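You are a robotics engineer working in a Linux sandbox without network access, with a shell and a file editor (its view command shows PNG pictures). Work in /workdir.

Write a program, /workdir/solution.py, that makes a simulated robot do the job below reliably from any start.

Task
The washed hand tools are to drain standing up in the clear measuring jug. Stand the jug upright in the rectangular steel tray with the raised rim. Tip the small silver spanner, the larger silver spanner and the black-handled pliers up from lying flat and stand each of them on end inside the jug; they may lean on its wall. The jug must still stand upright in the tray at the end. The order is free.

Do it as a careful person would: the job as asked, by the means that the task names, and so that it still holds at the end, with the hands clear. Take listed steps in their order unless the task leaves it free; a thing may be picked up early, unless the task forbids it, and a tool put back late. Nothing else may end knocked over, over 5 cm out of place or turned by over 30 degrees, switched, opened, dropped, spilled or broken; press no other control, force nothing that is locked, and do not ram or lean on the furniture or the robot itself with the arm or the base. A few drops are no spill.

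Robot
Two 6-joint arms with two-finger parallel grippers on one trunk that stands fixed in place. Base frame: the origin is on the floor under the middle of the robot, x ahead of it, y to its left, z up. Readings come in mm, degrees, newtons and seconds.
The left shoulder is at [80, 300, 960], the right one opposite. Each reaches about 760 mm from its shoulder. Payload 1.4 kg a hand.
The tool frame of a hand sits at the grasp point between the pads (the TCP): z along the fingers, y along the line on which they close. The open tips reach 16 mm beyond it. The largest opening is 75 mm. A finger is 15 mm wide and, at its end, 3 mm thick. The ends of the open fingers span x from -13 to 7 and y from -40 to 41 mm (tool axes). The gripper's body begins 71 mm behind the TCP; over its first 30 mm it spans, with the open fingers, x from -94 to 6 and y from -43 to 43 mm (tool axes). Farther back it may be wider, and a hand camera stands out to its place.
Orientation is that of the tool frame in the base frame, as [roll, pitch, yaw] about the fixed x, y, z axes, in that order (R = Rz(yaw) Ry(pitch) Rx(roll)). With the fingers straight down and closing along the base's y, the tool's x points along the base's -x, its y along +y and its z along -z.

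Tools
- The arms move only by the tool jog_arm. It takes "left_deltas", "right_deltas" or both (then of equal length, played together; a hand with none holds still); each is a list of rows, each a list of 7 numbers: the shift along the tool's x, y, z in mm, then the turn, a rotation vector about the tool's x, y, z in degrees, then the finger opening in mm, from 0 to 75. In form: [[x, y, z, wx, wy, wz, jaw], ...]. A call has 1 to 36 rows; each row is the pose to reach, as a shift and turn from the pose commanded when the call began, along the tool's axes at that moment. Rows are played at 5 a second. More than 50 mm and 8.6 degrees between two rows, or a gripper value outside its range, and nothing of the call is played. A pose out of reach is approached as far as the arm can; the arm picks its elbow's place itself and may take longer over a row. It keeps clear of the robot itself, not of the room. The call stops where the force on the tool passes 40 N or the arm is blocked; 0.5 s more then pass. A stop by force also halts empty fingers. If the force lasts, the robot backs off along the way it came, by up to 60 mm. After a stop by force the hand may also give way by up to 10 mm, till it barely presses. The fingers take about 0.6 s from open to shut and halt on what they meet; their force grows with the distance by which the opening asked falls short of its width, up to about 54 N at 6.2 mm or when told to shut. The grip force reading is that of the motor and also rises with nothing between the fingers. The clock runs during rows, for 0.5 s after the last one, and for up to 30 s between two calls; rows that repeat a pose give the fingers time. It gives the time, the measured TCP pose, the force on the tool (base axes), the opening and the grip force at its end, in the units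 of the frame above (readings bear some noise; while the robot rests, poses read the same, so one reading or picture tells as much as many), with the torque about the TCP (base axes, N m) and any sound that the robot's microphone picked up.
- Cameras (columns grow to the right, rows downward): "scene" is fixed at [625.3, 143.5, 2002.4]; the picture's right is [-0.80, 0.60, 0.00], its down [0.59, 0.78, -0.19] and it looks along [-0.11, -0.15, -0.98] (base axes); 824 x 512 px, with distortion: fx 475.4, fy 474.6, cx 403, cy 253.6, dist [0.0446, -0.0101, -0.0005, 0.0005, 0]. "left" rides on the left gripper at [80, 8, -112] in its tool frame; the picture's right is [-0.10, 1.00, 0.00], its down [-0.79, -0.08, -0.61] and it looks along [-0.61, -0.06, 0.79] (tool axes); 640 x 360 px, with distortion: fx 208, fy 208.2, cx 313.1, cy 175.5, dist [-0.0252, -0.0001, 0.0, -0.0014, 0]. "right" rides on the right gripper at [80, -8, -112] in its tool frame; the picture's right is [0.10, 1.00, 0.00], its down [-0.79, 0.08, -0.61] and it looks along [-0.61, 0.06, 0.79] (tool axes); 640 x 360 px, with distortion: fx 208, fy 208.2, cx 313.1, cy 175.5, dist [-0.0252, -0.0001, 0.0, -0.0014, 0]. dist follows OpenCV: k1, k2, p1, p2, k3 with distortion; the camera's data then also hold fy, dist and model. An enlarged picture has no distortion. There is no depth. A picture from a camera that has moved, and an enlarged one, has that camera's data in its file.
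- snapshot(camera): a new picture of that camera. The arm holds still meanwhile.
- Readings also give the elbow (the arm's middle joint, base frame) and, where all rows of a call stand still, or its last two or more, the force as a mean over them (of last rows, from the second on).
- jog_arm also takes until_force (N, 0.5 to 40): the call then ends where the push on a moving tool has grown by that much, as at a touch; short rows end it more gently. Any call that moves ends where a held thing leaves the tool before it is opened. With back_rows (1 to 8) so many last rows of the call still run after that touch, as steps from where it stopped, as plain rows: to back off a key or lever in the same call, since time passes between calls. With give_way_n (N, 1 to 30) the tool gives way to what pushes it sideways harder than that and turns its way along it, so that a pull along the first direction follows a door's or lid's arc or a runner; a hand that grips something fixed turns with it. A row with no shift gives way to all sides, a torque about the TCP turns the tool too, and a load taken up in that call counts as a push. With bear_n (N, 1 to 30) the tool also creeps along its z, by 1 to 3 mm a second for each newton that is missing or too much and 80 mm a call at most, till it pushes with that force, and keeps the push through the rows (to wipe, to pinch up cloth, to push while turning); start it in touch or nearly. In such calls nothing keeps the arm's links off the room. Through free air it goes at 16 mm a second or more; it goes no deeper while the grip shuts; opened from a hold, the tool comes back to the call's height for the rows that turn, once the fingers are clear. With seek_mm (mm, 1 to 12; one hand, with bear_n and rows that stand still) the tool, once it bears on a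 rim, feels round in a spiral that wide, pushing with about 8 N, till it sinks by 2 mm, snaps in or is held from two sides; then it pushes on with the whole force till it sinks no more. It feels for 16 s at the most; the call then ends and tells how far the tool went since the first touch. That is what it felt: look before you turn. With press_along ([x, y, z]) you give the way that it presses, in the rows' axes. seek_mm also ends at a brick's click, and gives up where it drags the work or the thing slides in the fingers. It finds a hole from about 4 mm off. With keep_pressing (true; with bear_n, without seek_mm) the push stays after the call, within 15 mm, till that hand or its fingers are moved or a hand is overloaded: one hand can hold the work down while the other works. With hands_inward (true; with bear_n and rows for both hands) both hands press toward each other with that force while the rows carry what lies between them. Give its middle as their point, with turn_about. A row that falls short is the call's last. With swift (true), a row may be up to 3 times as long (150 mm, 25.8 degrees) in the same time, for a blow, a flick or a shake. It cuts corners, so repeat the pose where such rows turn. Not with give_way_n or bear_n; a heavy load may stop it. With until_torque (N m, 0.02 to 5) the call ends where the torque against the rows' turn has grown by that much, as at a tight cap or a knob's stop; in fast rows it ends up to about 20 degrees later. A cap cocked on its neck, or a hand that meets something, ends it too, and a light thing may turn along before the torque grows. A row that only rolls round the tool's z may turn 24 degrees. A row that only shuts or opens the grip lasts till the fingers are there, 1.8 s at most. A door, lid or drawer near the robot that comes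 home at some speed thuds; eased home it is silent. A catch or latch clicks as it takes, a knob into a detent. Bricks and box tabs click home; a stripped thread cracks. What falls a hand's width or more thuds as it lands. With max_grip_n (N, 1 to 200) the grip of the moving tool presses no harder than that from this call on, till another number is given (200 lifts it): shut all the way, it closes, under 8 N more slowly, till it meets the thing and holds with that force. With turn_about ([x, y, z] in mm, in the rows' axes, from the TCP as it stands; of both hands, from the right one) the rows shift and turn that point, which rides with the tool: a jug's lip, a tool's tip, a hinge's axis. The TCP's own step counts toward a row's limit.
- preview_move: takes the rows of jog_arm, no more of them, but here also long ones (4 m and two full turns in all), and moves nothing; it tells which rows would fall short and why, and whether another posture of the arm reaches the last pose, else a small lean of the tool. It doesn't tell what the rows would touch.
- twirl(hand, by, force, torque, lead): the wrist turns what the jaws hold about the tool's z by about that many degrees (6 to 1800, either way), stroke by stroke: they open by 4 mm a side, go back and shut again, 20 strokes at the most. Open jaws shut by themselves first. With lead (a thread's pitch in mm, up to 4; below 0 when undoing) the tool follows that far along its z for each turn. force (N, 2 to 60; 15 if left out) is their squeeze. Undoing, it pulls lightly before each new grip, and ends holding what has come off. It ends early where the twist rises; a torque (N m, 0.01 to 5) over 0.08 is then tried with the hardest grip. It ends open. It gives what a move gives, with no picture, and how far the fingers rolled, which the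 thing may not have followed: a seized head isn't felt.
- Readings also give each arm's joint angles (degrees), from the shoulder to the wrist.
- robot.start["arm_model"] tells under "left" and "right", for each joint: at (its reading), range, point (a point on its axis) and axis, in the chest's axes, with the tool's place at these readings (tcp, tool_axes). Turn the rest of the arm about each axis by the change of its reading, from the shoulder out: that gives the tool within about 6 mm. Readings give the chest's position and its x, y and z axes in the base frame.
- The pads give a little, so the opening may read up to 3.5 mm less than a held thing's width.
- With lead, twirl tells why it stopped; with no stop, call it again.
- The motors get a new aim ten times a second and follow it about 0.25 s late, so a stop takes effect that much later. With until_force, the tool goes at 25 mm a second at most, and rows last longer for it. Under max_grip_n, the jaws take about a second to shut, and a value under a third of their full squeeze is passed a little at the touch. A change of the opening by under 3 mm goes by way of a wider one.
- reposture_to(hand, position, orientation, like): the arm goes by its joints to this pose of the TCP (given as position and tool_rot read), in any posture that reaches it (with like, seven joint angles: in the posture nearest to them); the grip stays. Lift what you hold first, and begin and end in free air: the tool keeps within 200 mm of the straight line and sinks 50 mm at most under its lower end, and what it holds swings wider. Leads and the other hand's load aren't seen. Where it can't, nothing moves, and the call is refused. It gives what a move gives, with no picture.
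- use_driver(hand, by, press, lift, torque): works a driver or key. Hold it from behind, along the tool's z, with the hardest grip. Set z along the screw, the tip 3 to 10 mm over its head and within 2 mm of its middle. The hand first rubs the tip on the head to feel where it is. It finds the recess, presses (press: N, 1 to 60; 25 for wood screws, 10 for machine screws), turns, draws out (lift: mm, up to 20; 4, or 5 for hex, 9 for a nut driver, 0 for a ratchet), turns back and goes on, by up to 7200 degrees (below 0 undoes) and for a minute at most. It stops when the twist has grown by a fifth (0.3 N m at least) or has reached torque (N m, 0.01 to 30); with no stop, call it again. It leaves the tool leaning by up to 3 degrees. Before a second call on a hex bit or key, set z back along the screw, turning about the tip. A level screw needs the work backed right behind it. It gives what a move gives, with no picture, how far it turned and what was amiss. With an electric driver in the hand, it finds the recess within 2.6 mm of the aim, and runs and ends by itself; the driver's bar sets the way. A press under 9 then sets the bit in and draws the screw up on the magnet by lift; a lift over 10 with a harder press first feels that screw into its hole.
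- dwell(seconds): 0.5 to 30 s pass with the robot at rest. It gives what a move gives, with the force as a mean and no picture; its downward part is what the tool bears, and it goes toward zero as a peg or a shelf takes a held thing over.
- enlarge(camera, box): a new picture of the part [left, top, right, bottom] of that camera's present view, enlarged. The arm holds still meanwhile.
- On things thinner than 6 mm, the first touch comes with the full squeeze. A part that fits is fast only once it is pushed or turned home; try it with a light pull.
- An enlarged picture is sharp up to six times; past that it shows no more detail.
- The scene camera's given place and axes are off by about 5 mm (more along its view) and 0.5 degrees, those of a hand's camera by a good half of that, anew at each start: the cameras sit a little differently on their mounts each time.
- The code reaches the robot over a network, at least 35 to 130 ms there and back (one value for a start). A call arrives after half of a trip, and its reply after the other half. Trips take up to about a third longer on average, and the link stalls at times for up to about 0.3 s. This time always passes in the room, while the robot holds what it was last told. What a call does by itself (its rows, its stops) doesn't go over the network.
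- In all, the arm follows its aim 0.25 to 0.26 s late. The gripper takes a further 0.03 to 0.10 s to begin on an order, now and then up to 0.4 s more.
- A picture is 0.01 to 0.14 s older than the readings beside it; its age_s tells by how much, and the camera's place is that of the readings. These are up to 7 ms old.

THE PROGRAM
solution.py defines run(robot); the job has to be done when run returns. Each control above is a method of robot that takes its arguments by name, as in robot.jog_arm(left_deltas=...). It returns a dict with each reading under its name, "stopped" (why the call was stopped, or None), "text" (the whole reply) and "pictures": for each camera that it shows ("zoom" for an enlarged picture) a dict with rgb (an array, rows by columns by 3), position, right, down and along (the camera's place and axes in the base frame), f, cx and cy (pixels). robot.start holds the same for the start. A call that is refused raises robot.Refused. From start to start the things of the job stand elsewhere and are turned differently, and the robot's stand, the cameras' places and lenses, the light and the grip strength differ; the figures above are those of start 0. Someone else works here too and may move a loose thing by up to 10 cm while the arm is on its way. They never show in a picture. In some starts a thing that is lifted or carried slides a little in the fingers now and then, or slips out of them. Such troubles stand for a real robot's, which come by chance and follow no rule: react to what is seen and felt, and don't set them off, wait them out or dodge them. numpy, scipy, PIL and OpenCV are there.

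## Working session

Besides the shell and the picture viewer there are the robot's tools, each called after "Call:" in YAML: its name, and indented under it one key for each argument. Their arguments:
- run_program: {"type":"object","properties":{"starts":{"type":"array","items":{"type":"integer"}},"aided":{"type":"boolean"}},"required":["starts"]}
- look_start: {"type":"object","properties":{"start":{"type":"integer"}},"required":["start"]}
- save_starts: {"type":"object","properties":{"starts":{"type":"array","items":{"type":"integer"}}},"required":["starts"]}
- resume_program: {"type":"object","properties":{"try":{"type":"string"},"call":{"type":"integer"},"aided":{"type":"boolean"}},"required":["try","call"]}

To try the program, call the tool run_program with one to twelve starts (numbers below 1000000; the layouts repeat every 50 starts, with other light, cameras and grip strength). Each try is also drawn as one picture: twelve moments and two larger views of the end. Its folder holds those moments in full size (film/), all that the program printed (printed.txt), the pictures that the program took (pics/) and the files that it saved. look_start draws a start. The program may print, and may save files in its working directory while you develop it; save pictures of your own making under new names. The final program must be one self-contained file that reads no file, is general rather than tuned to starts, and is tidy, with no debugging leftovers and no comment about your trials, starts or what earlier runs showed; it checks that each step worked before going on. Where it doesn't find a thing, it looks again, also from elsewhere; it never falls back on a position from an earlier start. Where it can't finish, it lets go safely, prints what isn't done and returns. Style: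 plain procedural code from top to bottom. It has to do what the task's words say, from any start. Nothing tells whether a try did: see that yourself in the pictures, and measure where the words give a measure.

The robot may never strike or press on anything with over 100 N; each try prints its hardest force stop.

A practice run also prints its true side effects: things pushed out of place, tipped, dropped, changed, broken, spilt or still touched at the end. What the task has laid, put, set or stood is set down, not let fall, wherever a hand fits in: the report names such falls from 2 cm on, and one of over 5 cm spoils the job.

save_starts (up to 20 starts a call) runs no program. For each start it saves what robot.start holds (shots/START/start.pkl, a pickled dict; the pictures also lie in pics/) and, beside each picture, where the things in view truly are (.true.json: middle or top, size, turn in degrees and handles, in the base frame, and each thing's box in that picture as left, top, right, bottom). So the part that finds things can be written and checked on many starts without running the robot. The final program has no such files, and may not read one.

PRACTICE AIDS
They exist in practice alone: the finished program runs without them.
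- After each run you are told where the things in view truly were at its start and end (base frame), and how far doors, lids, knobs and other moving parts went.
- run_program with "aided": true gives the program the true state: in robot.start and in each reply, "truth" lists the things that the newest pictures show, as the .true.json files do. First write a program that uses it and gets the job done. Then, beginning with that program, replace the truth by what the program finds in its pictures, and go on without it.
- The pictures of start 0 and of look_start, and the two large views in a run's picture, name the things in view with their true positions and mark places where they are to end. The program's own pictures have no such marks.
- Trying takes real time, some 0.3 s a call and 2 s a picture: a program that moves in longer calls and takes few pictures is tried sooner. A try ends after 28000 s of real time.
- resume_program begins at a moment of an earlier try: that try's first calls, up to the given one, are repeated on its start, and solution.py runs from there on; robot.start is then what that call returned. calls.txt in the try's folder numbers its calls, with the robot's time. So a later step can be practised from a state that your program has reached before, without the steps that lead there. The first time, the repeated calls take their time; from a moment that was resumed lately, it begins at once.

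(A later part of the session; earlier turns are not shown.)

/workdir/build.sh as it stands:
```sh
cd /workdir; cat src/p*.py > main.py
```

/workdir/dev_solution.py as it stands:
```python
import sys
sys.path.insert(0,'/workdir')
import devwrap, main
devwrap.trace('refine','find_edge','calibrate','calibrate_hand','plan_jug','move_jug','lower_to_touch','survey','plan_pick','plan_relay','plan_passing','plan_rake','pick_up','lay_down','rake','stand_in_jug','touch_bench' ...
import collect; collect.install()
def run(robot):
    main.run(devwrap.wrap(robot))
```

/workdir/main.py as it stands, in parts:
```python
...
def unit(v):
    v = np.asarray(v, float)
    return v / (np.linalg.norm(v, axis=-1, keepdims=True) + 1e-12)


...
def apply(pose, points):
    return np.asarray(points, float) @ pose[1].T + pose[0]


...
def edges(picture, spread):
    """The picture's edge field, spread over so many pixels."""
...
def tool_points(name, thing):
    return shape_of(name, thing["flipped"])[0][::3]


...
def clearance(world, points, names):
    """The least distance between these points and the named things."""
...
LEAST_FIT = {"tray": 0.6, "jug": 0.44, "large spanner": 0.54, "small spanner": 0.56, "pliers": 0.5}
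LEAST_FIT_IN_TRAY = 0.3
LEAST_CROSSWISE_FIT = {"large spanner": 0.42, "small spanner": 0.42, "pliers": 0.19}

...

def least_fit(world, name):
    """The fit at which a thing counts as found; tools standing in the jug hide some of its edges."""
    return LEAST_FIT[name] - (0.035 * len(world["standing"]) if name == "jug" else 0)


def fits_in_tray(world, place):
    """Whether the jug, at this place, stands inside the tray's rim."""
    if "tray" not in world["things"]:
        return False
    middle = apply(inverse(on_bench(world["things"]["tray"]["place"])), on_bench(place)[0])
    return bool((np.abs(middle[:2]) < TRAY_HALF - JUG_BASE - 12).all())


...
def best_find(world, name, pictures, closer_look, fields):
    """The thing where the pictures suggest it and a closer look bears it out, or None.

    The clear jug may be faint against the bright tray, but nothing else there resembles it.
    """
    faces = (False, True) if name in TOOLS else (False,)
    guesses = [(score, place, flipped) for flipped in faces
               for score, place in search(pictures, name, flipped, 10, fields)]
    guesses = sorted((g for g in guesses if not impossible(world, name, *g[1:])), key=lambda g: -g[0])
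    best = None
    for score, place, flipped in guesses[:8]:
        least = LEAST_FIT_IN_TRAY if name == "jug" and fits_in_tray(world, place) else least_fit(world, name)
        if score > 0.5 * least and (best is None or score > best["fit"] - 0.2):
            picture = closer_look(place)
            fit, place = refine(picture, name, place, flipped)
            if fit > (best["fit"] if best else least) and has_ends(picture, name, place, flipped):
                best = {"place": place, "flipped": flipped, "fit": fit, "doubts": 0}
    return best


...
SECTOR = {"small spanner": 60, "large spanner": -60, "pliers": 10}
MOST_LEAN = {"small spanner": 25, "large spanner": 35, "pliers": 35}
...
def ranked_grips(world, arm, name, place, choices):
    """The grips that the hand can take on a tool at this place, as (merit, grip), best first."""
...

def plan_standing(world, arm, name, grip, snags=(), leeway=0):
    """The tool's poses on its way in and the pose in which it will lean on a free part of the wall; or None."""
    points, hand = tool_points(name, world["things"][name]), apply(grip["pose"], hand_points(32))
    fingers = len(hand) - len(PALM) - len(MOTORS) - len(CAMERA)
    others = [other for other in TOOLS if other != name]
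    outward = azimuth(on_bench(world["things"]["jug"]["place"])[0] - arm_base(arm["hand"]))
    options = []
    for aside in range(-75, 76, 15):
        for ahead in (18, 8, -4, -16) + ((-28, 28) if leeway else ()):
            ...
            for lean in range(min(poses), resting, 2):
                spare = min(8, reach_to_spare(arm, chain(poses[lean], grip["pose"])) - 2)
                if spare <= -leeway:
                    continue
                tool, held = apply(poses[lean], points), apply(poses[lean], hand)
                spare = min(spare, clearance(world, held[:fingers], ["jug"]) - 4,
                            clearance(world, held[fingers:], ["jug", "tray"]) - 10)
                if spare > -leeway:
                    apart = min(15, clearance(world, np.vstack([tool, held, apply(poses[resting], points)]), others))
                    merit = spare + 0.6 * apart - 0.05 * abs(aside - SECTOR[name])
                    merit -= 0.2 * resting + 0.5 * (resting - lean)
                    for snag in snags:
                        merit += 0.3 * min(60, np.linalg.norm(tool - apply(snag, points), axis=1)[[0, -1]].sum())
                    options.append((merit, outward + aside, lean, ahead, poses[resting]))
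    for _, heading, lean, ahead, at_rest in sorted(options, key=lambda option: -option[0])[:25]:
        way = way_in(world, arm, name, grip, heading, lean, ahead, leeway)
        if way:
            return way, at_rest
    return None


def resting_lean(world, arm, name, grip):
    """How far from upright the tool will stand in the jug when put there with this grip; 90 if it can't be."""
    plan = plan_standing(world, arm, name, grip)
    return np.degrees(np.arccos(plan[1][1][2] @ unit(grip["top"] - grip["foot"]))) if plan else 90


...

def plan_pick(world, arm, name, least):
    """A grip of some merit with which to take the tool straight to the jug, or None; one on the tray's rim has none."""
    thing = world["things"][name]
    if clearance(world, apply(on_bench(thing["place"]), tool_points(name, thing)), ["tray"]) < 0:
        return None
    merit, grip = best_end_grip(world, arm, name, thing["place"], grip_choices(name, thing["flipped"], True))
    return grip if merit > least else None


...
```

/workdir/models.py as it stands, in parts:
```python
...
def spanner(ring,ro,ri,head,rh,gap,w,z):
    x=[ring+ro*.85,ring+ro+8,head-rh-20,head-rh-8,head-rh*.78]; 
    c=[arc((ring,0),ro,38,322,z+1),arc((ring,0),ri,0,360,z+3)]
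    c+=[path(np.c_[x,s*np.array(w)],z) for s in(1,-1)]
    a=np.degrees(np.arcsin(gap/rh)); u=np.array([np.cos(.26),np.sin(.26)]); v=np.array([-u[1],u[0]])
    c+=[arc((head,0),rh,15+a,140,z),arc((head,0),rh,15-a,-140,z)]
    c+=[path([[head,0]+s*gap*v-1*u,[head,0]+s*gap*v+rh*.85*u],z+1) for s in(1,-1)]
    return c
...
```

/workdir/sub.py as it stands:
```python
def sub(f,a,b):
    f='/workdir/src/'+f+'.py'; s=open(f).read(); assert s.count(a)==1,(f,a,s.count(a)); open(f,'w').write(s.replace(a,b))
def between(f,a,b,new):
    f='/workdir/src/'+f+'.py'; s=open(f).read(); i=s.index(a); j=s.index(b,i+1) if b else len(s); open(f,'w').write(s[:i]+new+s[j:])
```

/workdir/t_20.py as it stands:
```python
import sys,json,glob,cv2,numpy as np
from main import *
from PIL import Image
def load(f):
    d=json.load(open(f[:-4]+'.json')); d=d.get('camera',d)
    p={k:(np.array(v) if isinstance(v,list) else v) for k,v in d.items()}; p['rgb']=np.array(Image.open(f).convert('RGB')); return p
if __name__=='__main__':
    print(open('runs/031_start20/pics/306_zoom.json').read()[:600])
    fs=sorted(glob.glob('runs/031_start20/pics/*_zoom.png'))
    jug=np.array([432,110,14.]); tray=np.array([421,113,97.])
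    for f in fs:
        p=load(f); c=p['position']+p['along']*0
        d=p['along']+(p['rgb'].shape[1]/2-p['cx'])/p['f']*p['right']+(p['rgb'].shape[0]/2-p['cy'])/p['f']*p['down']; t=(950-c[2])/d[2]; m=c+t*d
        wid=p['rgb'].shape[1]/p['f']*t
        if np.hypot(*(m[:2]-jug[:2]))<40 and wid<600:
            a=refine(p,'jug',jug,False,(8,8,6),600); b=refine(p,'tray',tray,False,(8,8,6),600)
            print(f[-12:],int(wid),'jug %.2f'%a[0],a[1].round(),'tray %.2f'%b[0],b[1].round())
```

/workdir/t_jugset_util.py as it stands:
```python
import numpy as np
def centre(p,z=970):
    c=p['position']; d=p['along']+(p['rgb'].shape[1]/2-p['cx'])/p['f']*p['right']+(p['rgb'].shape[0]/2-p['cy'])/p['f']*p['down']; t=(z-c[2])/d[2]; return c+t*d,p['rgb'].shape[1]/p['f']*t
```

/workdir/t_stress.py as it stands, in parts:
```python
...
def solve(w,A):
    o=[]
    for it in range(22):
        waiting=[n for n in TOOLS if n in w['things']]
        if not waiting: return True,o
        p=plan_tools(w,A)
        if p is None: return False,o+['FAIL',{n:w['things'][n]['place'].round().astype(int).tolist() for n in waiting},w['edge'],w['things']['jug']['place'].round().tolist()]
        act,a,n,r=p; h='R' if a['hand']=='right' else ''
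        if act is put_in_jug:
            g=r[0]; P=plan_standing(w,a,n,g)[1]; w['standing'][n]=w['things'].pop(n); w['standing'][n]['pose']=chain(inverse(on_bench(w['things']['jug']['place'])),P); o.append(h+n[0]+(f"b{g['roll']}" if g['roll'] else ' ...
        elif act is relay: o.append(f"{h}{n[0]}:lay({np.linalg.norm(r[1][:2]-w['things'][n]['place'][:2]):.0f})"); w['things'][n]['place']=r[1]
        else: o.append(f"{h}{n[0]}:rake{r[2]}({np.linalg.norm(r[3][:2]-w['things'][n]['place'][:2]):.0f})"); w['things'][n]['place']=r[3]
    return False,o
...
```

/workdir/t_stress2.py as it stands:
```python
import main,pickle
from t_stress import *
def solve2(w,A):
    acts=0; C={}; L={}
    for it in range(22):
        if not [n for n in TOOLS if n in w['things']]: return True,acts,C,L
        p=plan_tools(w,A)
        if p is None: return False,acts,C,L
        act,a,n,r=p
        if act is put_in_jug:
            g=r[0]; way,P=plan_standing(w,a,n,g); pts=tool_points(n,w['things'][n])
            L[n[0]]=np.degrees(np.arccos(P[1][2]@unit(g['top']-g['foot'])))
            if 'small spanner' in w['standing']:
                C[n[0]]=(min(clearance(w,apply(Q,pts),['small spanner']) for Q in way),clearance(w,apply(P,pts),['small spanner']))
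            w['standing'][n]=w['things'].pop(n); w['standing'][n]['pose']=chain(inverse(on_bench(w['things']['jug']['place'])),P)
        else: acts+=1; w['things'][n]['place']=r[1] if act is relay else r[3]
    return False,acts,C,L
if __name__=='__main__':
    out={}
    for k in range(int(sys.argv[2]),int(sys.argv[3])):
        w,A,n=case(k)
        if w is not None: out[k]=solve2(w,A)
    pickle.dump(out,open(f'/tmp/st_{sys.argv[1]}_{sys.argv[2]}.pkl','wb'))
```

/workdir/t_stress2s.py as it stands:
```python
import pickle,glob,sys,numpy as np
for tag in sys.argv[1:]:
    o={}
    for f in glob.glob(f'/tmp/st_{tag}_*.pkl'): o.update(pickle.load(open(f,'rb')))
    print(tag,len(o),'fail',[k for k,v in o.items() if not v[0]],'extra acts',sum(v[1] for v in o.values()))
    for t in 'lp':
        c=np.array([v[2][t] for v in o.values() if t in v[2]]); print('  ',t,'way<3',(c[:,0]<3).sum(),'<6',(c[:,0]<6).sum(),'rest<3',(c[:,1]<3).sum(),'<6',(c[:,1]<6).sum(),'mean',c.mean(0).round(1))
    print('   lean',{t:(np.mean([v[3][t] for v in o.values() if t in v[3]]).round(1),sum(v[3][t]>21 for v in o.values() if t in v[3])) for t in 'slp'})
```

```bash
cd /workdir; cp -r src src_v7b 2>/dev/null; python - <<'E'
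from sub import *
between('p7','def resting_lean','def plan_pick','''def standing_cost(world, arm, name, grip):
    """What speaks against standing the tool up with this grip: much lean, or brushing the tools in the jug."""
    plan = plan_standing(world, arm, name, grip)
    lean = np.degrees(np.arccos(plan[1][1][2] @ unit(grip["top"] - grip["foot"]))) if plan else 90
    if lean >= MOST_LEAN[name]:
        return np.inf
    points = tool_points(name, world["things"][name])
    apart = clearance(world, np.vstack([apply(pose, points) for pose in (*plan[0], plan[1])]), TOOLS_BEFORE[name])
    return 0.3 * max(lean - 18, 0) + 0.6 * max(7 - apart, 0)


def best_end_grip(world, arm, name, place, choices):
    """The best of these grips for taking the tool from this place to the jug, as (merit, grip)."""
    best = -np.inf, None
    for merit, grip in ranked_grips(world, arm, name, place, choices):
        if merit > best[0] and "cost" not in grip:
            grip["cost"] = standing_cost(world, arm, name, grip)
        if merit > best[0] and merit - grip["cost"] > best[0]:
            best = merit - grip["cost"], grip
    return best


''')
sub('p7','TOOLS_BEFORE[name])','world["standing"])')
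sub('p7','merit = spare + 0.6 * apart - 0.05 * abs(aside - SECTOR[name])','merit = spare + 0.6 * apart + min(apart - 7, 0) - 0.05 * abs(aside - SECTOR[name])')
E
sh build.sh; sed -i "s/L{g\['lean'\]:.0f}/C{g['cost']:.0f}/" t_stress.py; time (python t_stress2.py a 0 40 & python t_stress2.py a 40 80; wait); python t_stress2s.py base a
```

```text
base 80 fail [] extra acts 142
   l way<3 7 <6 16 rest<3 12 <6 16 mean [13.   9.5]
   p way<3 1 <6 16 rest<3 8 <6 25 mean [12.8  8.5]
   lean {'s': (np.float64(17.3), np.int64(3)), 'l': (np.float64(21.2), np.int64(40)), 'p': (np.float64(17.2), np.int64(12))}
a 80 fail [] extra acts 146
   l way<3 0 <6 3 rest<3 1 <6 2 mean [14.4 11.1]
   p way<3 3 <6 9 rest<3 13 <6 30 mean [13.6  7.6]
   lean {'s': (np.float64(17.3), np.int64(3)), 'l': (np.float64(22.2), np.int64(49)), 'p': (np.float64(18.2), np.int64(23))}
real	3m3.324s
user	6m0.328s
sys	0m0.120s
```

```bash
cd /workdir; python - <<'E'
from sub import *
between('p7','def standing_cost','def best_end_grip','''def standing_cost(world, arm, name, grip):
    """What speaks against standing the tool up with this grip: much lean, or brushing the small spanner."""
    plan = plan_standing(world, arm, name, grip)
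    lean = np.degrees(np.arccos(plan[1][1][2] @ unit(grip["top"] - grip["foot"]))) if plan else 90
    if lean >= MOST_LEAN[name]:
        return np.inf
    points = tool_points(name, world["things"][name])
    swept = np.vstack([apply(pose, points) for pose in (*plan[0], plan[1])])
    return 0.3 * max(lean - 18, 0) + 0.6 * crowding(world, swept)


''')
sub('p7','def plan_standing(','''def crowding(world, points):
    """How much too near these points come to the small spanner in the jug, which is short enough to topple."""
    return max(7 - clearance(world, points, ["small spanner"]), 0) if "small spanner" in world["standing"] else 0


def plan_standing(''')
sub('p7','''                    apart = min(15, clearance(world, np.vstack([tool, held, apply(poses[resting], points)]), others))
                    merit = spare + 0.6 * apart + min(apart - 7, 0) - 0.05 * abs(aside - SECTOR[name])
                    merit -= 0.2 * resting + 0.5 * (resting - lean)
''','''                    swept = np.vstack([tool, held, apply(poses[resting], points)])
                    merit = spare + 0.6 * min(15, clearance(world, swept, others)) - crowding(world, swept)
                    merit -= 0.05 * abs(aside - SECTOR[name]) + 0.2 * resting + 0.5 * (resting - lean)
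''')
E
sh build.sh; time (python t_stress2.py b 0 40 & python t_stress2.py b 40 80; wait); python t_stress2s.py base b
```

```text
base 80 fail [] extra acts 142
   l way<3 7 <6 16 rest<3 12 <6 16 mean [13.   9.5]
   p way<3 1 <6 16 rest<3 8 <6 25 mean [12.8  8.5]
   lean {'s': (np.float64(17.3), np.int64(3)), 'l': (np.float64(21.2), np.int64(40)), 'p': (np.float64(17.2), np.int64(12))}
b 80 fail [] extra acts 143
   l way<3 0 <6 3 rest<3 1 <6 2 mean [14.4 11.1]
   p way<3 0 <6 4 rest<3 0 <6 8 mean [14.3 10.3]
   lean {'s': (np.float64(17.3), np.int64(3)), 'l': (np.float64(22.2), np.int64(49)), 'p': (np.float64(17.9), np.int64(21))}
real	2m15.516s
user	4m12.830s
sys	0m0.112s
```

```bash
cd /workdir; python - <<'E'
from sub import *
sub('p5','''def least_fit(world, name):
    """The fit at which a thing counts as found; tools standing in the jug hide some of its edges."""
    return LEAST_FIT[name] - (0.035 * len(world["standing"]) if name == "jug" else 0)
''','''def least_fit(world, name):
    """The fit at which a thing counts as found; tools standing in the jug hide some of its edges."""
    return LEAST_FIT[name] * (1 - 0.08 * len(world["standing"]) if name == "jug" else 1)
''')
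sub('p5','LEAST_FIT_IN_TRAY = 0.3\n','IN_TRAY_FAINTNESS = 0.68\n')
sub('p5','''        least = LEAST_FIT_IN_TRAY if name == "jug" and fits_in_tray(world, place) else least_fit(world, name)
''','''        least = least_fit(world, name) * (IN_TRAY_FAINTNESS if name == "jug" and fits_in_tray(world, place) else 1)
''')
E
sh build.sh; awk 'length>120' main.py; grep -n "LEAST_FIT_IN_TRAY" main.py *.py | head; cat t_jugfalse.py | head -30; ls runs/044_start32 runs/044_start32/pics | head -80
```

```text
solution.py:757:LEAST_FIT_IN_TRAY = 0.3
solution.py:852:        least = LEAST_FIT_IN_TRAY if name == "jug" and fits_in_tray(world, place) else least_fit(world, name)
from t_20 import *
import main,os,pickle
from t_jugset_util import centre
out=[]
for r in sorted(glob.glob('runs/0*')):
    name=os.path.basename(r)
    if int(name[:3])<22: continue
    fs=sorted(glob.glob(r+'/pics/*_zoom.png'),key=lambda f:int(os.path.basename(f).split('_')[0]))
    for f in fs[:12]:
        p=load(f); m,w=centre(p,900)
        if abs(w-485)<25:
            t=max((refine(p,'tray',g[1]) for g in search([p],'tray',count=2)),key=lambda a:a[0])
            G=search([p],'jug',count=10)
            F=[refine(p,'jug',g[1]) for g in G]
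            w={'things':{'tray':{'place':t[1]}}}
            ins=[a[0] for a in F if jug_in_tray({'things':{'tray':{'place':t[1]},'jug':{'place':a[1]}}})]
            # many local tries inside the tray
            rng=np.random.default_rng(0); loc=[]
            for k in range(12):
                q=apply(on_bench(t[1]),[rng.uniform(-55,55),rng.uniform(-25,25),0]); a=refine(p,'jug',np.r_[q[:2],rng.uniform(0,360)],False,(12,12,15),300)
                if jug_in_tray({'things':{'tray':{'place':t[1]},'jug':{'place':a[1]}}}): loc.append(a[0])
            print(name,'tray %.2f'%t[0],'any %.2f'%max(a[0] for a in F),'in %.2f'%max(ins+loc+[0]),flush=True); break
runs/044_start32:
calls.txt
film
film.png
pics
printed.txt
solution.py

runs/044_start32/pics:
000_left.json
000_left.png
000_right.json
000_right.png
000_scene.json
000_scene.png
006_zoom.json
006_zoom.png
007_zoom.json
007_zoom.png
008_zoom.json
008_zoom.png
009_zoom.json
009_zoom.png
010_zoom.json
010_zoom.png
011_zoom.json
011_zoom.png
012_zoom.json
012_zoom.png
013_zoom.json
013_zoom.png
014_zoom.json
014_zoom.png
015_zoom.json
015_zoom.png
019_right.json
019_right.png
022_right.json
022_right.png
025_right.json
025_right.png
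029_zoom.json
029_zoom.png
030_zoom.json
030_zoom.png
031_zoom.json
031_zoom.png
032_zoom.json
032_zoom.png
033_zoom.json
033_zoom.png
036_left.json
036_left.png
038_left.json
038_left.png
041_left.json
041_left.png
043_left.json
043_left.png
048_left.json
048_left.png
052_zoom.json
052_zoom.png
053_zoom.json
053_zoom.png
054_zoom.json
054_zoom.png
055_zoom.json
055_zoom.png
056_zoom.json
056_zoom.png
059_zoom.json
059_zoom.png
067_zoom.json
067_zoom.png
080_zoom.json
080_zoom.png
081_zoom.json
081_zoom.png
082_zoom.json
```

```bash
cd /workdir; cp dev_solution.py solution.py
```

```text
(no output)
```

Call:
run_program:
  starts: [202,209,33,32,252,259]
  aided: true

```text
start 202: the program ran to its end; ended at 413 s after 280 calls; force stops 0; side effects: none; picture: runs/045_start202/film.png
truly, at the start (base frame, mm): measuring jug middle [477.0, -470.0, 972.0], turned -61.0 degrees; drying tray top [536.0, -76.0, 901.0], turned -130.0 degrees; spanner middle [439.0, 290.0, 903.0], turned -41.0 degrees; oil jug top [470.0, -457.0, 904.0], turned -61.0 degrees; spanner middle [530.0, 250.0, 904.0], turned -90.0 degrees; circlip pliers middle [631.0, 347.0, 905.0], turned 71.0 degrees; steel tongs middle [516.0, -736.0, 908.0], turned -90.0 degrees; spanners drawer middle [560.0, -400.0, 740.0], slid to 0.0 (shut 0.0, open 400.0); pliers handle middle [654.0, 320.0, 906.0], turned to -0.0 degrees (shut 0.0, open 14.0); bearings drawer middle [560.0, -400.0, 624.0], slid to 0.0 (shut 0.0, open 400.0); inspection cover middle [500.0, 660.0, 904.0], turned -90.0 degrees; steel parts dish middle [730.0, -580.0, 921.0], turned -90.0 degrees; heater dial middle [605.0, -868.0, 936.0], turned to 0.0 degrees (shut 0.0, open 90.0); drying tray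 middle [536.0, -76.0, 909.0], turned -130.0 degrees
truly, at the end (base frame, mm): measuring jug middle [541.0, -90.0, 976.0], turned -73.0 degrees; spanner middle [551.0, -81.0, 963.0], turned 89.0 degrees; oil jug top [537.0, -76.0, 908.0], turned -73.0 degrees; spanner middle [552.0, -87.0, 987.0], turned 150.0 degrees; circlip pliers middle [533.0, -87.0, 987.0], turned 144.0 degrees; inspection cover middle [500.0, 660.0, 904.0], turned -90.0 degrees
truly, parts that move: spanners drawer slides from 0 (shut) to 400 (open) mm: 0 at the start, 0 to 0 on the way, 0 at the end; pliers handle turns from 0 (shut) to 14 (open) degrees: -0 at the start, -0 to -0 on the way, -0 at the end; bearings drawer slides from 0 (shut) to 400 (open) mm: 0 at the start, 0 to 0 on the way, 0 at the end; heater dial turns from 0 (shut) to 90 (open) degrees: 0 at the start, 0 to 0 on the way, 0 at the end; bolted input shaft turns from 0 (shut) to 360 (open) degrees: 0 at the start, 0 to 0 on the way, 0 at the end; inner mounting bolt turns from 0 (shut) to 14283 (open) degrees: 0 at the start, 0 to 0 on the way, 0 at the end; bolt shank slides from 0 (shut) to 63 (open) mm: 0 at the start, 0 to 0 on the way, 0 at the end; gauge lifter slides from 0 (shut) to 20 (open) mm: -0 at the start, -0 to -0 on the way, -0 at the end
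The jug stands in the tray with all three tools in it.

start 209: the program ran to its end; ended at 537 s after 375 calls; force stops 0; side effects: none; picture: runs/045_start209/film.png
truly, at the start (base frame, mm): measuring jug middle [543.0, -331.0, 972.0], turned -68.0 degrees; drying tray top [652.0, 22.0, 901.0], turned 110.0 degrees; spanner middle [573.0, 326.0, 903.0], turned 91.0 degrees; oil jug top [538.0, -317.0, 904.0], turned -68.0 degrees; spanner middle [630.0, 350.0, 904.0], turned -90.0 degrees; circlip pliers middle [704.0, 311.0, 905.0], turned -85.0 degrees; pliers handle middle [672.0, 327.0, 906.0], turned to -0.0 degrees (shut 0.0, open 14.0); drying tray middle [652.0, 22.0, 909.0], turned 110.0 degrees; spanners drawer middle [660.0, -300.0, 740.0], slid to 0.0 (shut 0.0, open 400.0); cross screwdriver middle [680.0, -430.0, 730.0], turned -90.0 degrees; bearings drawer middle [660.0, -300.0, 624.0], slid to 0.0 (shut 0.0, open 400.0)
truly, at the end (base frame, mm): measuring jug middle [673.0, 18.0, 976.0], turned -50.0 degrees; drying tray top [652.0, 22.0, 901.0], turned 110.0 degrees; spanner middle [698.0, 9.0, 978.0], turned 152.0 degrees; oil jug top [664.0, 29.0, 908.0], turned -50.0 degrees; spanner middle [673.0, 2.0, 990.0], turned -50.0 degrees; circlip pliers middle [664.0, 16.0, 987.0], turned 7.0 degrees
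truly, parts that move: pliers handle turns from 0 (shut) to 14 (open) degrees: -0 at the start, -0 to 1.9 on the way, -0 at the end; spanners drawer slides from 0 (shut) to 400 (open) mm: 0 at the start, 0 to 0 on the way, 0 at the end; bearings drawer slides from 0 (shut) to 400 (open) mm: 0 at the start, 0 to 0 on the way, 0 at the end; bolted input shaft turns from 0 (shut) to 360 (open) degrees: 0 at the start, 0 to 0 on the way, 0 at the end; bolt shank slides from 0 (shut) to 63 (open) mm: 0 at the start, 0 to 0 on the way, 0 at the end
Looking again: the small spanner did not show under the hand.
Looking again: the large spanner did not show under the hand.
Looking again: the pliers did not show under the hand.
The jug stands in the tray with all three tools in it.

start 33: the program ran to its end; ended at 495 s after 346 calls; force stops 0; side effects: none; picture: runs/045_start33/film.png
truly, at the start (base frame, mm): measuring jug middle [606.0, -158.0, 972.0], turned -85.0 degrees; drying tray top [505.0, 107.0, 901.0], turned -60.0 degrees; spanner middle [407.0, 489.0, 903.0], turned 64.0 degrees; oil jug top [605.0, -143.0, 904.0], turned -85.0 degrees; spanner middle [505.0, 426.0, 904.0], turned -91.0 degrees; circlip pliers middle [588.0, 496.0, 905.0], turned 80.0 degrees; drying tray middle [505.0, 107.0, 909.0], turned -60.0 degrees; spanners drawer middle [560.0, -250.0, 740.0], slid to 0.0 (shut 0.0, open 400.0); steel tongs middle [516.0, -586.0, 908.0], turned -90.0 degrees; pliers handle middle [614.0, 472.0, 906.0], turned to -0.0 degrees (shut 0.0, open 14.0); bearings drawer middle [560.0, -250.0, 624.0], slid to 0.0 (shut 0.0, open 400.0); neutral switch middle [739.0, 204.0, 910.0], turned -135.0 degrees; steel parts dish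 middle [730.0, -430.0, 921.0], turned -90.0 degrees
truly, at the end (base frame, mm): measuring jug middle [511.0, 106.0, 976.0], turned -80.0 degrees; drying tray top [505.0, 107.0, 901.0], turned -60.0 degrees; spanner middle [508.0, 116.0, 960.0], turned 52.0 degrees; oil jug top [509.0, 120.0, 908.0], turned -80.0 degrees; spanner middle [502.0, 86.0, 991.0], turned -148.0 degrees; circlip pliers middle [505.0, 113.0, 986.0], turned 122.0 degrees; steel tongs middle [516.0, -586.0, 908.0], turned -90.0 degrees
truly, parts that move: spanners drawer slides from 0 (shut) to 400 (open) mm: 0 at the start, 0 to 0 on the way, 0 at the end; pliers handle turns from 0 (shut) to 14 (open) degrees: -0 at the start, -0 to 0.1 on the way, 0.1 at the end; bearings drawer slides from 0 (shut) to 400 (open) mm: 0 at the start, 0 to 0 on the way, 0 at the end; bolted input shaft turns from 0 (shut) to 360 (open) degrees: 0 at the start, 0 to 0 on the way, 0 at the end; outer mounting bolt turns from 0 (shut) to 9474 (open) degrees: 0 at the start, 0 to 0 on the way, 0 at the end; bolt shank slides from 0 (shut) to 63 (open) mm: 0 at the start, 0 to 0 on the way, 0 at the end; heater dial turns from 0 (shut) to 90 (open) degrees: 0 at the start, 0 to 0 on the way, 0 at the end; inner mounting bolt turns from 0 (shut) to 14283 (open) degrees: 0 at the start, 0 to 0 on the way, 0 at the end
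Looking again: the fingers missed the small spanner.
Looking again: the small spanner slipped out of the fingers.
Looking again: the jug is no longer where it was seen.
The jug stands in the tray with all three tools in it.

start 32: the program ran to its end; ended at 554 s after 411 calls; force stops 0; side effects: none; picture: runs/045_start32/film.png
truly, at the start (base frame, mm): measuring jug middle [561.0, -378.0, 972.0], turned -2.0 degrees; drying tray top [576.0, 55.0, 901.0], turned 15.0 degrees; spanner middle [521.0, 294.0, 903.0], turned -92.0 degrees; oil jug top [546.0, -377.0, 904.0], turned -2.0 degrees; spanner middle [615.0, 335.0, 904.0], turned -96.0 degrees; circlip pliers middle [717.0, 337.0, 905.0], turned 68.0 degrees; drying tray middle [576.0, 55.0, 909.0], turned 15.0 degrees; pliers handle middle [738.0, 309.0, 906.0], turned to -0.0 degrees (shut 0.0, open 14.0); spanners drawer middle [660.0, -300.0, 740.0], slid to 0.0 (shut 0.0, open 400.0); bearings drawer middle [660.0, -300.0, 624.0], slid to 0.0 (shut 0.0, open 400.0)
truly, at the end (base frame, mm): measuring jug middle [598.0, 54.0, 976.0], turned 4.0 degrees; drying tray top [576.0, 55.0, 901.0], turned 15.0 degrees; spanner middle [616.0, 46.0, 976.0], turned 169.0 degrees; oil jug top [584.0, 53.0, 908.0], turned 4.0 degrees; spanner middle [592.0, 37.0, 987.0], turned -53.0 degrees; circlip pliers middle [583.0, 46.0, 989.0], turned 173.0 degrees
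truly, parts that move: pliers handle turns from 0 (shut) to 14 (open) degrees: -0 at the start, -0 to 4.2 on the way, 2.4 at the end; spanners drawer slides from 0 (shut) to 400 (open) mm: 0 at the start, 0 to 0 on the way, 0 at the end; bearings drawer slides from 0 (shut) to 400 (open) mm: 0 at the start, 0 to 0 on the way, 0 at the end; bolted input shaft turns from 0 (shut) to 360 (open) degrees: 0 at the start, 0 to 0 on the way, 0 at the end; inner mounting bolt turns from 0 (shut) to 14283 (open) degrees: 0 at the start, 0 to 0 on the way, 0 at the end
Looking again: the small spanner did not show under the hand.
The jug stands in the tray with all three tools in it.

start 252: the program ran to its end; ended at 453 s after 316 calls; force stops 0; side effects: none; picture: runs/045_start252/film.png
truly, at the start (base frame, mm): measuring jug middle [477.0, -470.0, 972.0], turned -61.0 degrees; drying tray top [536.0, -76.0, 901.0], turned -130.0 degrees; spanner middle [439.0, 290.0, 903.0], turned -41.0 degrees; spanner middle [530.0, 250.0, 904.0], turned -90.0 degrees; circlip pliers middle [631.0, 347.0, 905.0], turned 71.0 degrees; steel tongs middle [516.0, -736.0, 908.0], turned -90.0 degrees; spanners drawer middle [560.0, -400.0, 740.0], slid to 0.0 (shut 0.0, open 400.0); pliers handle middle [654.0, 320.0, 906.0], turned to -0.0 degrees (shut 0.0, open 14.0); bearings drawer middle [560.0, -400.0, 624.0], slid to 0.0 (shut 0.0, open 400.0); inspection cover middle [500.0, 660.0, 904.0], turned -90.0 degrees; steel parts dish middle [730.0, -580.0, 921.0], turned -90.0 degrees; heater dial middle [605.0, -868.0, 936.0], turned to 0.0 degrees (shut 0.0, open 90.0); drying tray middle [536.0, -76.0, 909.0], turned -130.0 degrees
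truly, at the end (base frame, mm): measuring jug middle [546.0, -90.0, 976.0], turned -71.0 degrees; spanner middle [561.0, -104.0, 977.0], turned 122.0 degrees; spanner middle [547.0, -100.0, 988.0], turned 111.0 degrees; circlip pliers middle [536.0, -83.0, 989.0], turned 149.0 degrees
truly, parts that move: spanners drawer slides from 0 (shut) to 400 (open) mm: 0 at the start, 0 to 0 on the way, 0 at the end; pliers handle turns from 0 (shut) to 14 (open) degrees: -0 at the start, -0 to 0.4 on the way, 0 at the end; bearings drawer slides from 0 (shut) to 400 (open) mm: 0 at the start, 0 to 0 on the way, 0 at the end; heater dial turns from 0 (shut) to 90 (open) degrees: 0 at the start, 0 to 0 on the way, 0 at the end; bolted input shaft turns from 0 (shut) to 360 (open) degrees: 0 at the start, 0 to 0 on the way, 0 at the end; inner mounting bolt turns from 0 (shut) to 14283 (open) degrees: 0 at the start, 0 to 0 on the way, 0 at the end; bolt shank slides from 0 (shut) to 63 (open) mm: 0 at the start, 0 to 0 on the way, 0 at the end; gauge lifter slides from 0 (shut) to 20 (open) mm: -0 at the start, -0 to -0 on the way, -0 at the end
Looking again: the pliers did not show under the hand.
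The jug stands in the tray with all three tools in it.

start 259: the program ran to its end; ended at 678 s after 425 calls; force stops 0; side effects: none; picture: runs/045_start259/film.png
truly, at the start (base frame, mm): measuring jug middle [543.0, -331.0, 972.0], turned -68.0 degrees; drying tray top [652.0, 22.0, 901.0], turned 110.0 degrees; spanner middle [573.0, 326.0, 903.0], turned 91.0 degrees; oil jug top [538.0, -317.0, 904.0], turned -68.0 degrees; spanner middle [630.0, 350.0, 904.0], turned -90.0 degrees; circlip pliers middle [704.0, 311.0, 905.0], turned -85.0 degrees; pliers handle middle [672.0, 327.0, 906.0], turned to -0.0 degrees (shut 0.0, open 14.0); drying tray middle [652.0, 22.0, 909.0], turned 110.0 degrees; spanners drawer middle [660.0, -300.0, 740.0], slid to 0.0 (shut 0.0, open 400.0); bearings drawer middle [660.0, -300.0, 624.0], slid to 0.0 (shut 0.0, open 400.0)
truly, at the end (base frame, mm): measuring jug middle [665.0, 2.0, 976.0], turned -42.0 degrees; spanner middle [684.0, -6.0, 977.0], turned 143.0 degrees; spanner middle [672.0, -7.0, 989.0], turned -56.0 degrees; circlip pliers middle [653.0, 6.0, 988.0], turned 165.0 degrees
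truly, parts that move: pliers handle turns from 0 (shut) to 14 (open) degrees: -0 at the start, -0 to 5.7 on the way, -0 at the end; spanners drawer slides from 0 (shut) to 400 (open) mm: 0 at the start, 0 to 0 on the way, 0 at the end; bearings drawer slides from 0 (shut) to 400 (open) mm: 0 at the start, 0 to 0 on the way, 0 at the end; bolted input shaft turns from 0 (shut) to 360 (open) degrees: 0 at the start, 0 to 0 on the way, 0 at the end; heater dial turns from 0 (shut) to 90 (open) degrees: 0 at the start, 0 to 0 on the way, 0 at the end; bolt shank slides from 0 (shut) to 63 (open) mm: 0 at the start, 0 to 0 on the way, 0 at the end; inner mounting bolt turns from 0 (shut) to 14283 (open) degrees: 0 at the start, 0 to 0 on the way, 0 at the end
Looking again: the small spanner did not show under the hand.
Looking again: the pliers did not show under the hand.
Looking again: the pliers slipped out of the fingers.
Looking again: the pliers did not show under the hand.
Looking again: the pliers did not show under the hand.
The jug stands in the tray with all three tools in it.
```

```bash
cd /workdir; python t_tilts.py 045; python t_replay.py 045; python hi.py 045_start33 045_start202
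```

```text
045_202 l:s a24b0 x-66 s1.99 z1048 j0,0 [77 - -] | l:l a24b0 x-60 s5.99 z1062 j1,0 [76 67 -] | l:p a8b-10 x-63 s6.91 z1068 j-1,1 [52 63 58]
045_209 l:s a12b0 x-63 s6.52 z1049 j0,-1 [80 - -] | l:l a12b0 x51 s3.45 z1050 j0,1 [80 64 -] | l:p a8b10 x-64 s-2.7 z1052 j7,-5 [80 68 58]
045_252 l:s a24b0 x-66 s2.00 z1048 j0,0 [76 - -] | l:l a12b0 x-57 s2.33 z1054 j0,-1 [76 65 -] | l:p a8b-10 x-63 s6.42 z1068 j0,1 [76 66 60]
045_259 l:s a12b0 x-63 s5.42 z1048 j0,0 [76 - -] | l:l a12b0 x51 s0.09 z1047 j0,0 [76 66 -] | l:p a16b10 x-66 s-1.8 z1058 j0,0 [76 67 59]
045_32 l:s a18b0 x-49 s-7.9 z1019 j3,-1 [74 - -] | l:l a24b0 x54 s-1.3 z1047 j1,-1 [74 63 -] | l:p a8b-10 x-63 s1.09 z1062 j-1,0 [74 62 59]
045_33 l:s a30b0 x-52 s6.73 z1038 j0,0 [47 - -] | l:l a18b0 x53 s1.62 z1050 j0,0 [47 77 -]
045_202 s as0 ah8 L-10>8>20 | l as0 ah-4 L-10>8>24 way10 end10 rest-1 hand34 | p as15 ah-16 L-3>12>22 way19 end19 rest11 hand34
045_209 s as0 ah18 L-5>10>16 | l as-30 ah-16 L-11>10>26 way26 end26 rest7 hand30 | p as15 ah-4 L-5>10>16 way16 end16 rest7 hand33
045_252 s as0 ah8 L-10>8>20 | l as-30 ah-16 L-7>14>28 way15 end15 rest8 hand22 | p as15 ah-4 L-4>8>16 way8 end8 rest7 hand33
045_259 s as0 ah8 L-5>10>20 | l as-30 ah-16 L-13>8>26 way18 end18 rest8 hand34 | p as0 ah-4 L-10>8>16 way8 end8 rest7 hand36
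045_32 s as15 ah8 L0>18>20 | l as-15 ah-16 L-7>14>26 way15 end15 rest11 hand20 | p as15 ah-16 L-0>12>22 way9 end9 rest8 hand8
045_33 s as45 ah18 L-14>10>16 | l as-60 ah18 L-16>8>16 way12 end12 rest13 hand22
== 045_start33
29 CAL right [0.1 -0.3 -0. 0.1 0.4 -1.2] [-0.5 -2. -4. ] (0.49,0.77)
47 CAL [0.4 -0.2 -0.6 -0.9 -0.1 0.8] [-1. -1.9 -10.1] (0.40,0.63)
50 still_there(right jug) -> True 
56 still_there(right tray) -> True 
64 move_jug -> None 
72 plan_relay(small) -> (grip(a0 b0 [-0. -0. 16.]),[416. 460. 90.]) 
74 hover(small {place:[409.9 480.9 63.7] ([409.9 480.9 916. ],.)) -> (0.81,([413.5 484.5 916. ],.)) 
87 pick_up -> the fingers missed the small 
99 plan_relay(small) -> (grip(a-10 b0 [-47.4 -0. 16.9]),[441. 460. 75.]) 
101 hover(small {place:[477.9 527.5 65.7] ([458.4 484.3 916.9],.)) -> (0.77,([462.6 488.3 916.9],.)) 
114 stopped in row 11 (left hand): the held thing left the tool; the commanded pose is now the
114 pick_up -> the small slipped out of the fingers 
121 plan_relay(small) -> (grip(a-10 b0 [-24.4 -0. 16.9]),[441. 460. 75.]) 
123 hover(small {place:[473.1 527.5 65.8] ([463.1 505.2 916.9],.)) -> (0.79,([470. 513.1 916.9],.)) 
147 lay_down -> None 
154 plan_pick(small -4.50) -> grip(a30 b0 [-52. 0. 16.4]) 
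160 WATCH [475.3 -155.1 1077.4]
163 hover(small {place:[434.9 452.8 75.3] ([421.8 402.5 916.4],.)) -> (0.73,([427.3 401.3 916.4],.)) 
177 still_there(jug) -> True 
178 SIDE small fit 0.52 turn [6.2 -5.8 4. ] foot moved 12 tilt plan 101 est 106 true 107 [0.2 6.7 -5.4]
194 lower_into_jug -> 6.73 
212 change_in_jug -> 1859.57 
212 put_in_jug -> None 
217 plan_pick(large -4.50) -> grip(a18 b0 [53.3 -0. 16.8]) 
222 WATCH [346.2 18. 1165.2]
225 hover(large {place:[506.9 419.1 268.1] ([505.1 365.8 916.8],.)) -> (0.71,([509.5 363.8 916.8],.)) 
239 still_there(jug) -> True 
240 SIDE large fit 0.39 turn [-9.6 -2.2 -3.3] foot moved 5 tilt plan 106 est 108 true 107 [3.4 3.8 0.2]
257 lower_into_jug -> 1.62 
269 change_in_jug -> 1589.70 
269 put_in_jug -> None 
273 plan_pick(pliers -4.50) -> grip(a16 b0 [-65.8 38.5 16.8]) 
278 WATCH [348.4 18.6 1165. ]
281 hover(pliers {place:[608.7 487.1 80. ] ([559.4 428.9 916.8],.)) -> (0.62,([559.4 428.6 916.8],.)) 
295 still_there(jug) -> True 
296 SIDE pliers fit 0.35 turn [-0.9 -0.9 -0.3] foot moved 2 tilt plan 102 est 103 true 103 [1. 7.6 -0.9]
311 lower_into_jug -> 20.81 
314 still_there(jug) -> True 
315 SIDE pliers fit 0.25 turn [6.8 19. 0.7] foot moved 47 tilt plan 91 est 72 true 82 [1.5 8.6 -7.8]
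317 still_there(jug) -> False 
322 lay_down -> None 
322 stand_in_jug -> the jug is no longer where it was seen 
343 change_in_jug -> 5762.32 
343 put_in_jug -> the jug is no longer where it was seen 
jug[511,106,976]y-80t0z904 small[508,116,960]y52t133z906 large[502,86,991]y-148t74z905 pliers[505,113,986]y122t58z906
== 045_start202
29 CAL right [0.1 0. 0.1 1.1 3.2 -7.2] [-3.2 10.6 -8.5] (0.50,0.79)
47 CAL [-0.4 0.6 -0.1 -0.3 0.2 1.4] [-5.5 -6. -1.4] (0.44,0.62)
49 still_there(right jug) -> True 
55 still_there(right tray) -> True 
64 move_jug -> None 
71 plan_pick(small -4.50) -> grip(a24 b0 [-66.7 0. 16.7]) 
76 WATCH [364.9 -291.4 1141.3]
78 hover(small {place:[435.2 285.5 317.9] ([385.7 330.3 916.7],.)) -> (0.79,([385.3 330.5 916.7],.)) 
93 still_there(jug) -> True 
94 SIDE small fit 0.47 turn [-1.8 -2.4 -0.8] foot moved 5 tilt plan 100 est 102 true 102 [-1.1 3.9 -2.1]
111 lower_into_jug -> 1.99 
128 change_in_jug -> 1208.38 
128 put_in_jug -> None 
133 plan_relay(large) -> (grip(a20 b0 [44.2 0. 16.7]),[537. 240. 285.]) 
135 hover(large {place:[527. 246.6 269.8] ([526.8 202.4 916.7],.)) -> (0.79,([525.3 204.7 916.7],.)) 
160 lay_down -> None 
166 plan_pick(large -4.50) -> grip(a24 b0 [-60.7 0. 16.7]) 
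171 WATCH [363.9 -292.6 1142.5]
173 hover(large {place:[543.6 230.1 285.4] ([527.5 288.6 916.7],.)) -> (0.67,([525.6 289.7 916.7],.)) 
187 still_there(jug) -> True 
188 SIDE large fit 0.33 turn [9.5 -1.2 4.3] foot moved 3 tilt plan 105 est 106 true 108 [1.8 3. -4.6]
204 lower_into_jug -> 5.99 
216 change_in_jug -> 2912.28 
216 put_in_jug -> None 
220 plan_pick(pliers -4.50) -> grip(a8 b-10 [-63.8 40.3 17.7]) 
225 WATCH [364. -291.1 1143.2]
228 hover(pliers {place:[645.7 336.2 71.3] ([587. 288.7 917.7],.)) -> (0.56,([583.7 292.9 917.7],.)) 
243 still_there(jug) -> True 
244 SIDE pliers fit 0.44 turn [-5.8 -0.8 -0.8] foot moved 1 tilt plan 88 est 89 true 85 [2.7 3.5 -6.2]
260 lower_into_jug -> 6.91 
277 change_in_jug -> 5465.19 
277 put_in_jug -> None 
jug[541,-90,976]y-73t0z904 small[551,-81,963]y89t52z904 large[552,-87,987]y150t63z907 pliers[533,-87,987]y144t58z906
```

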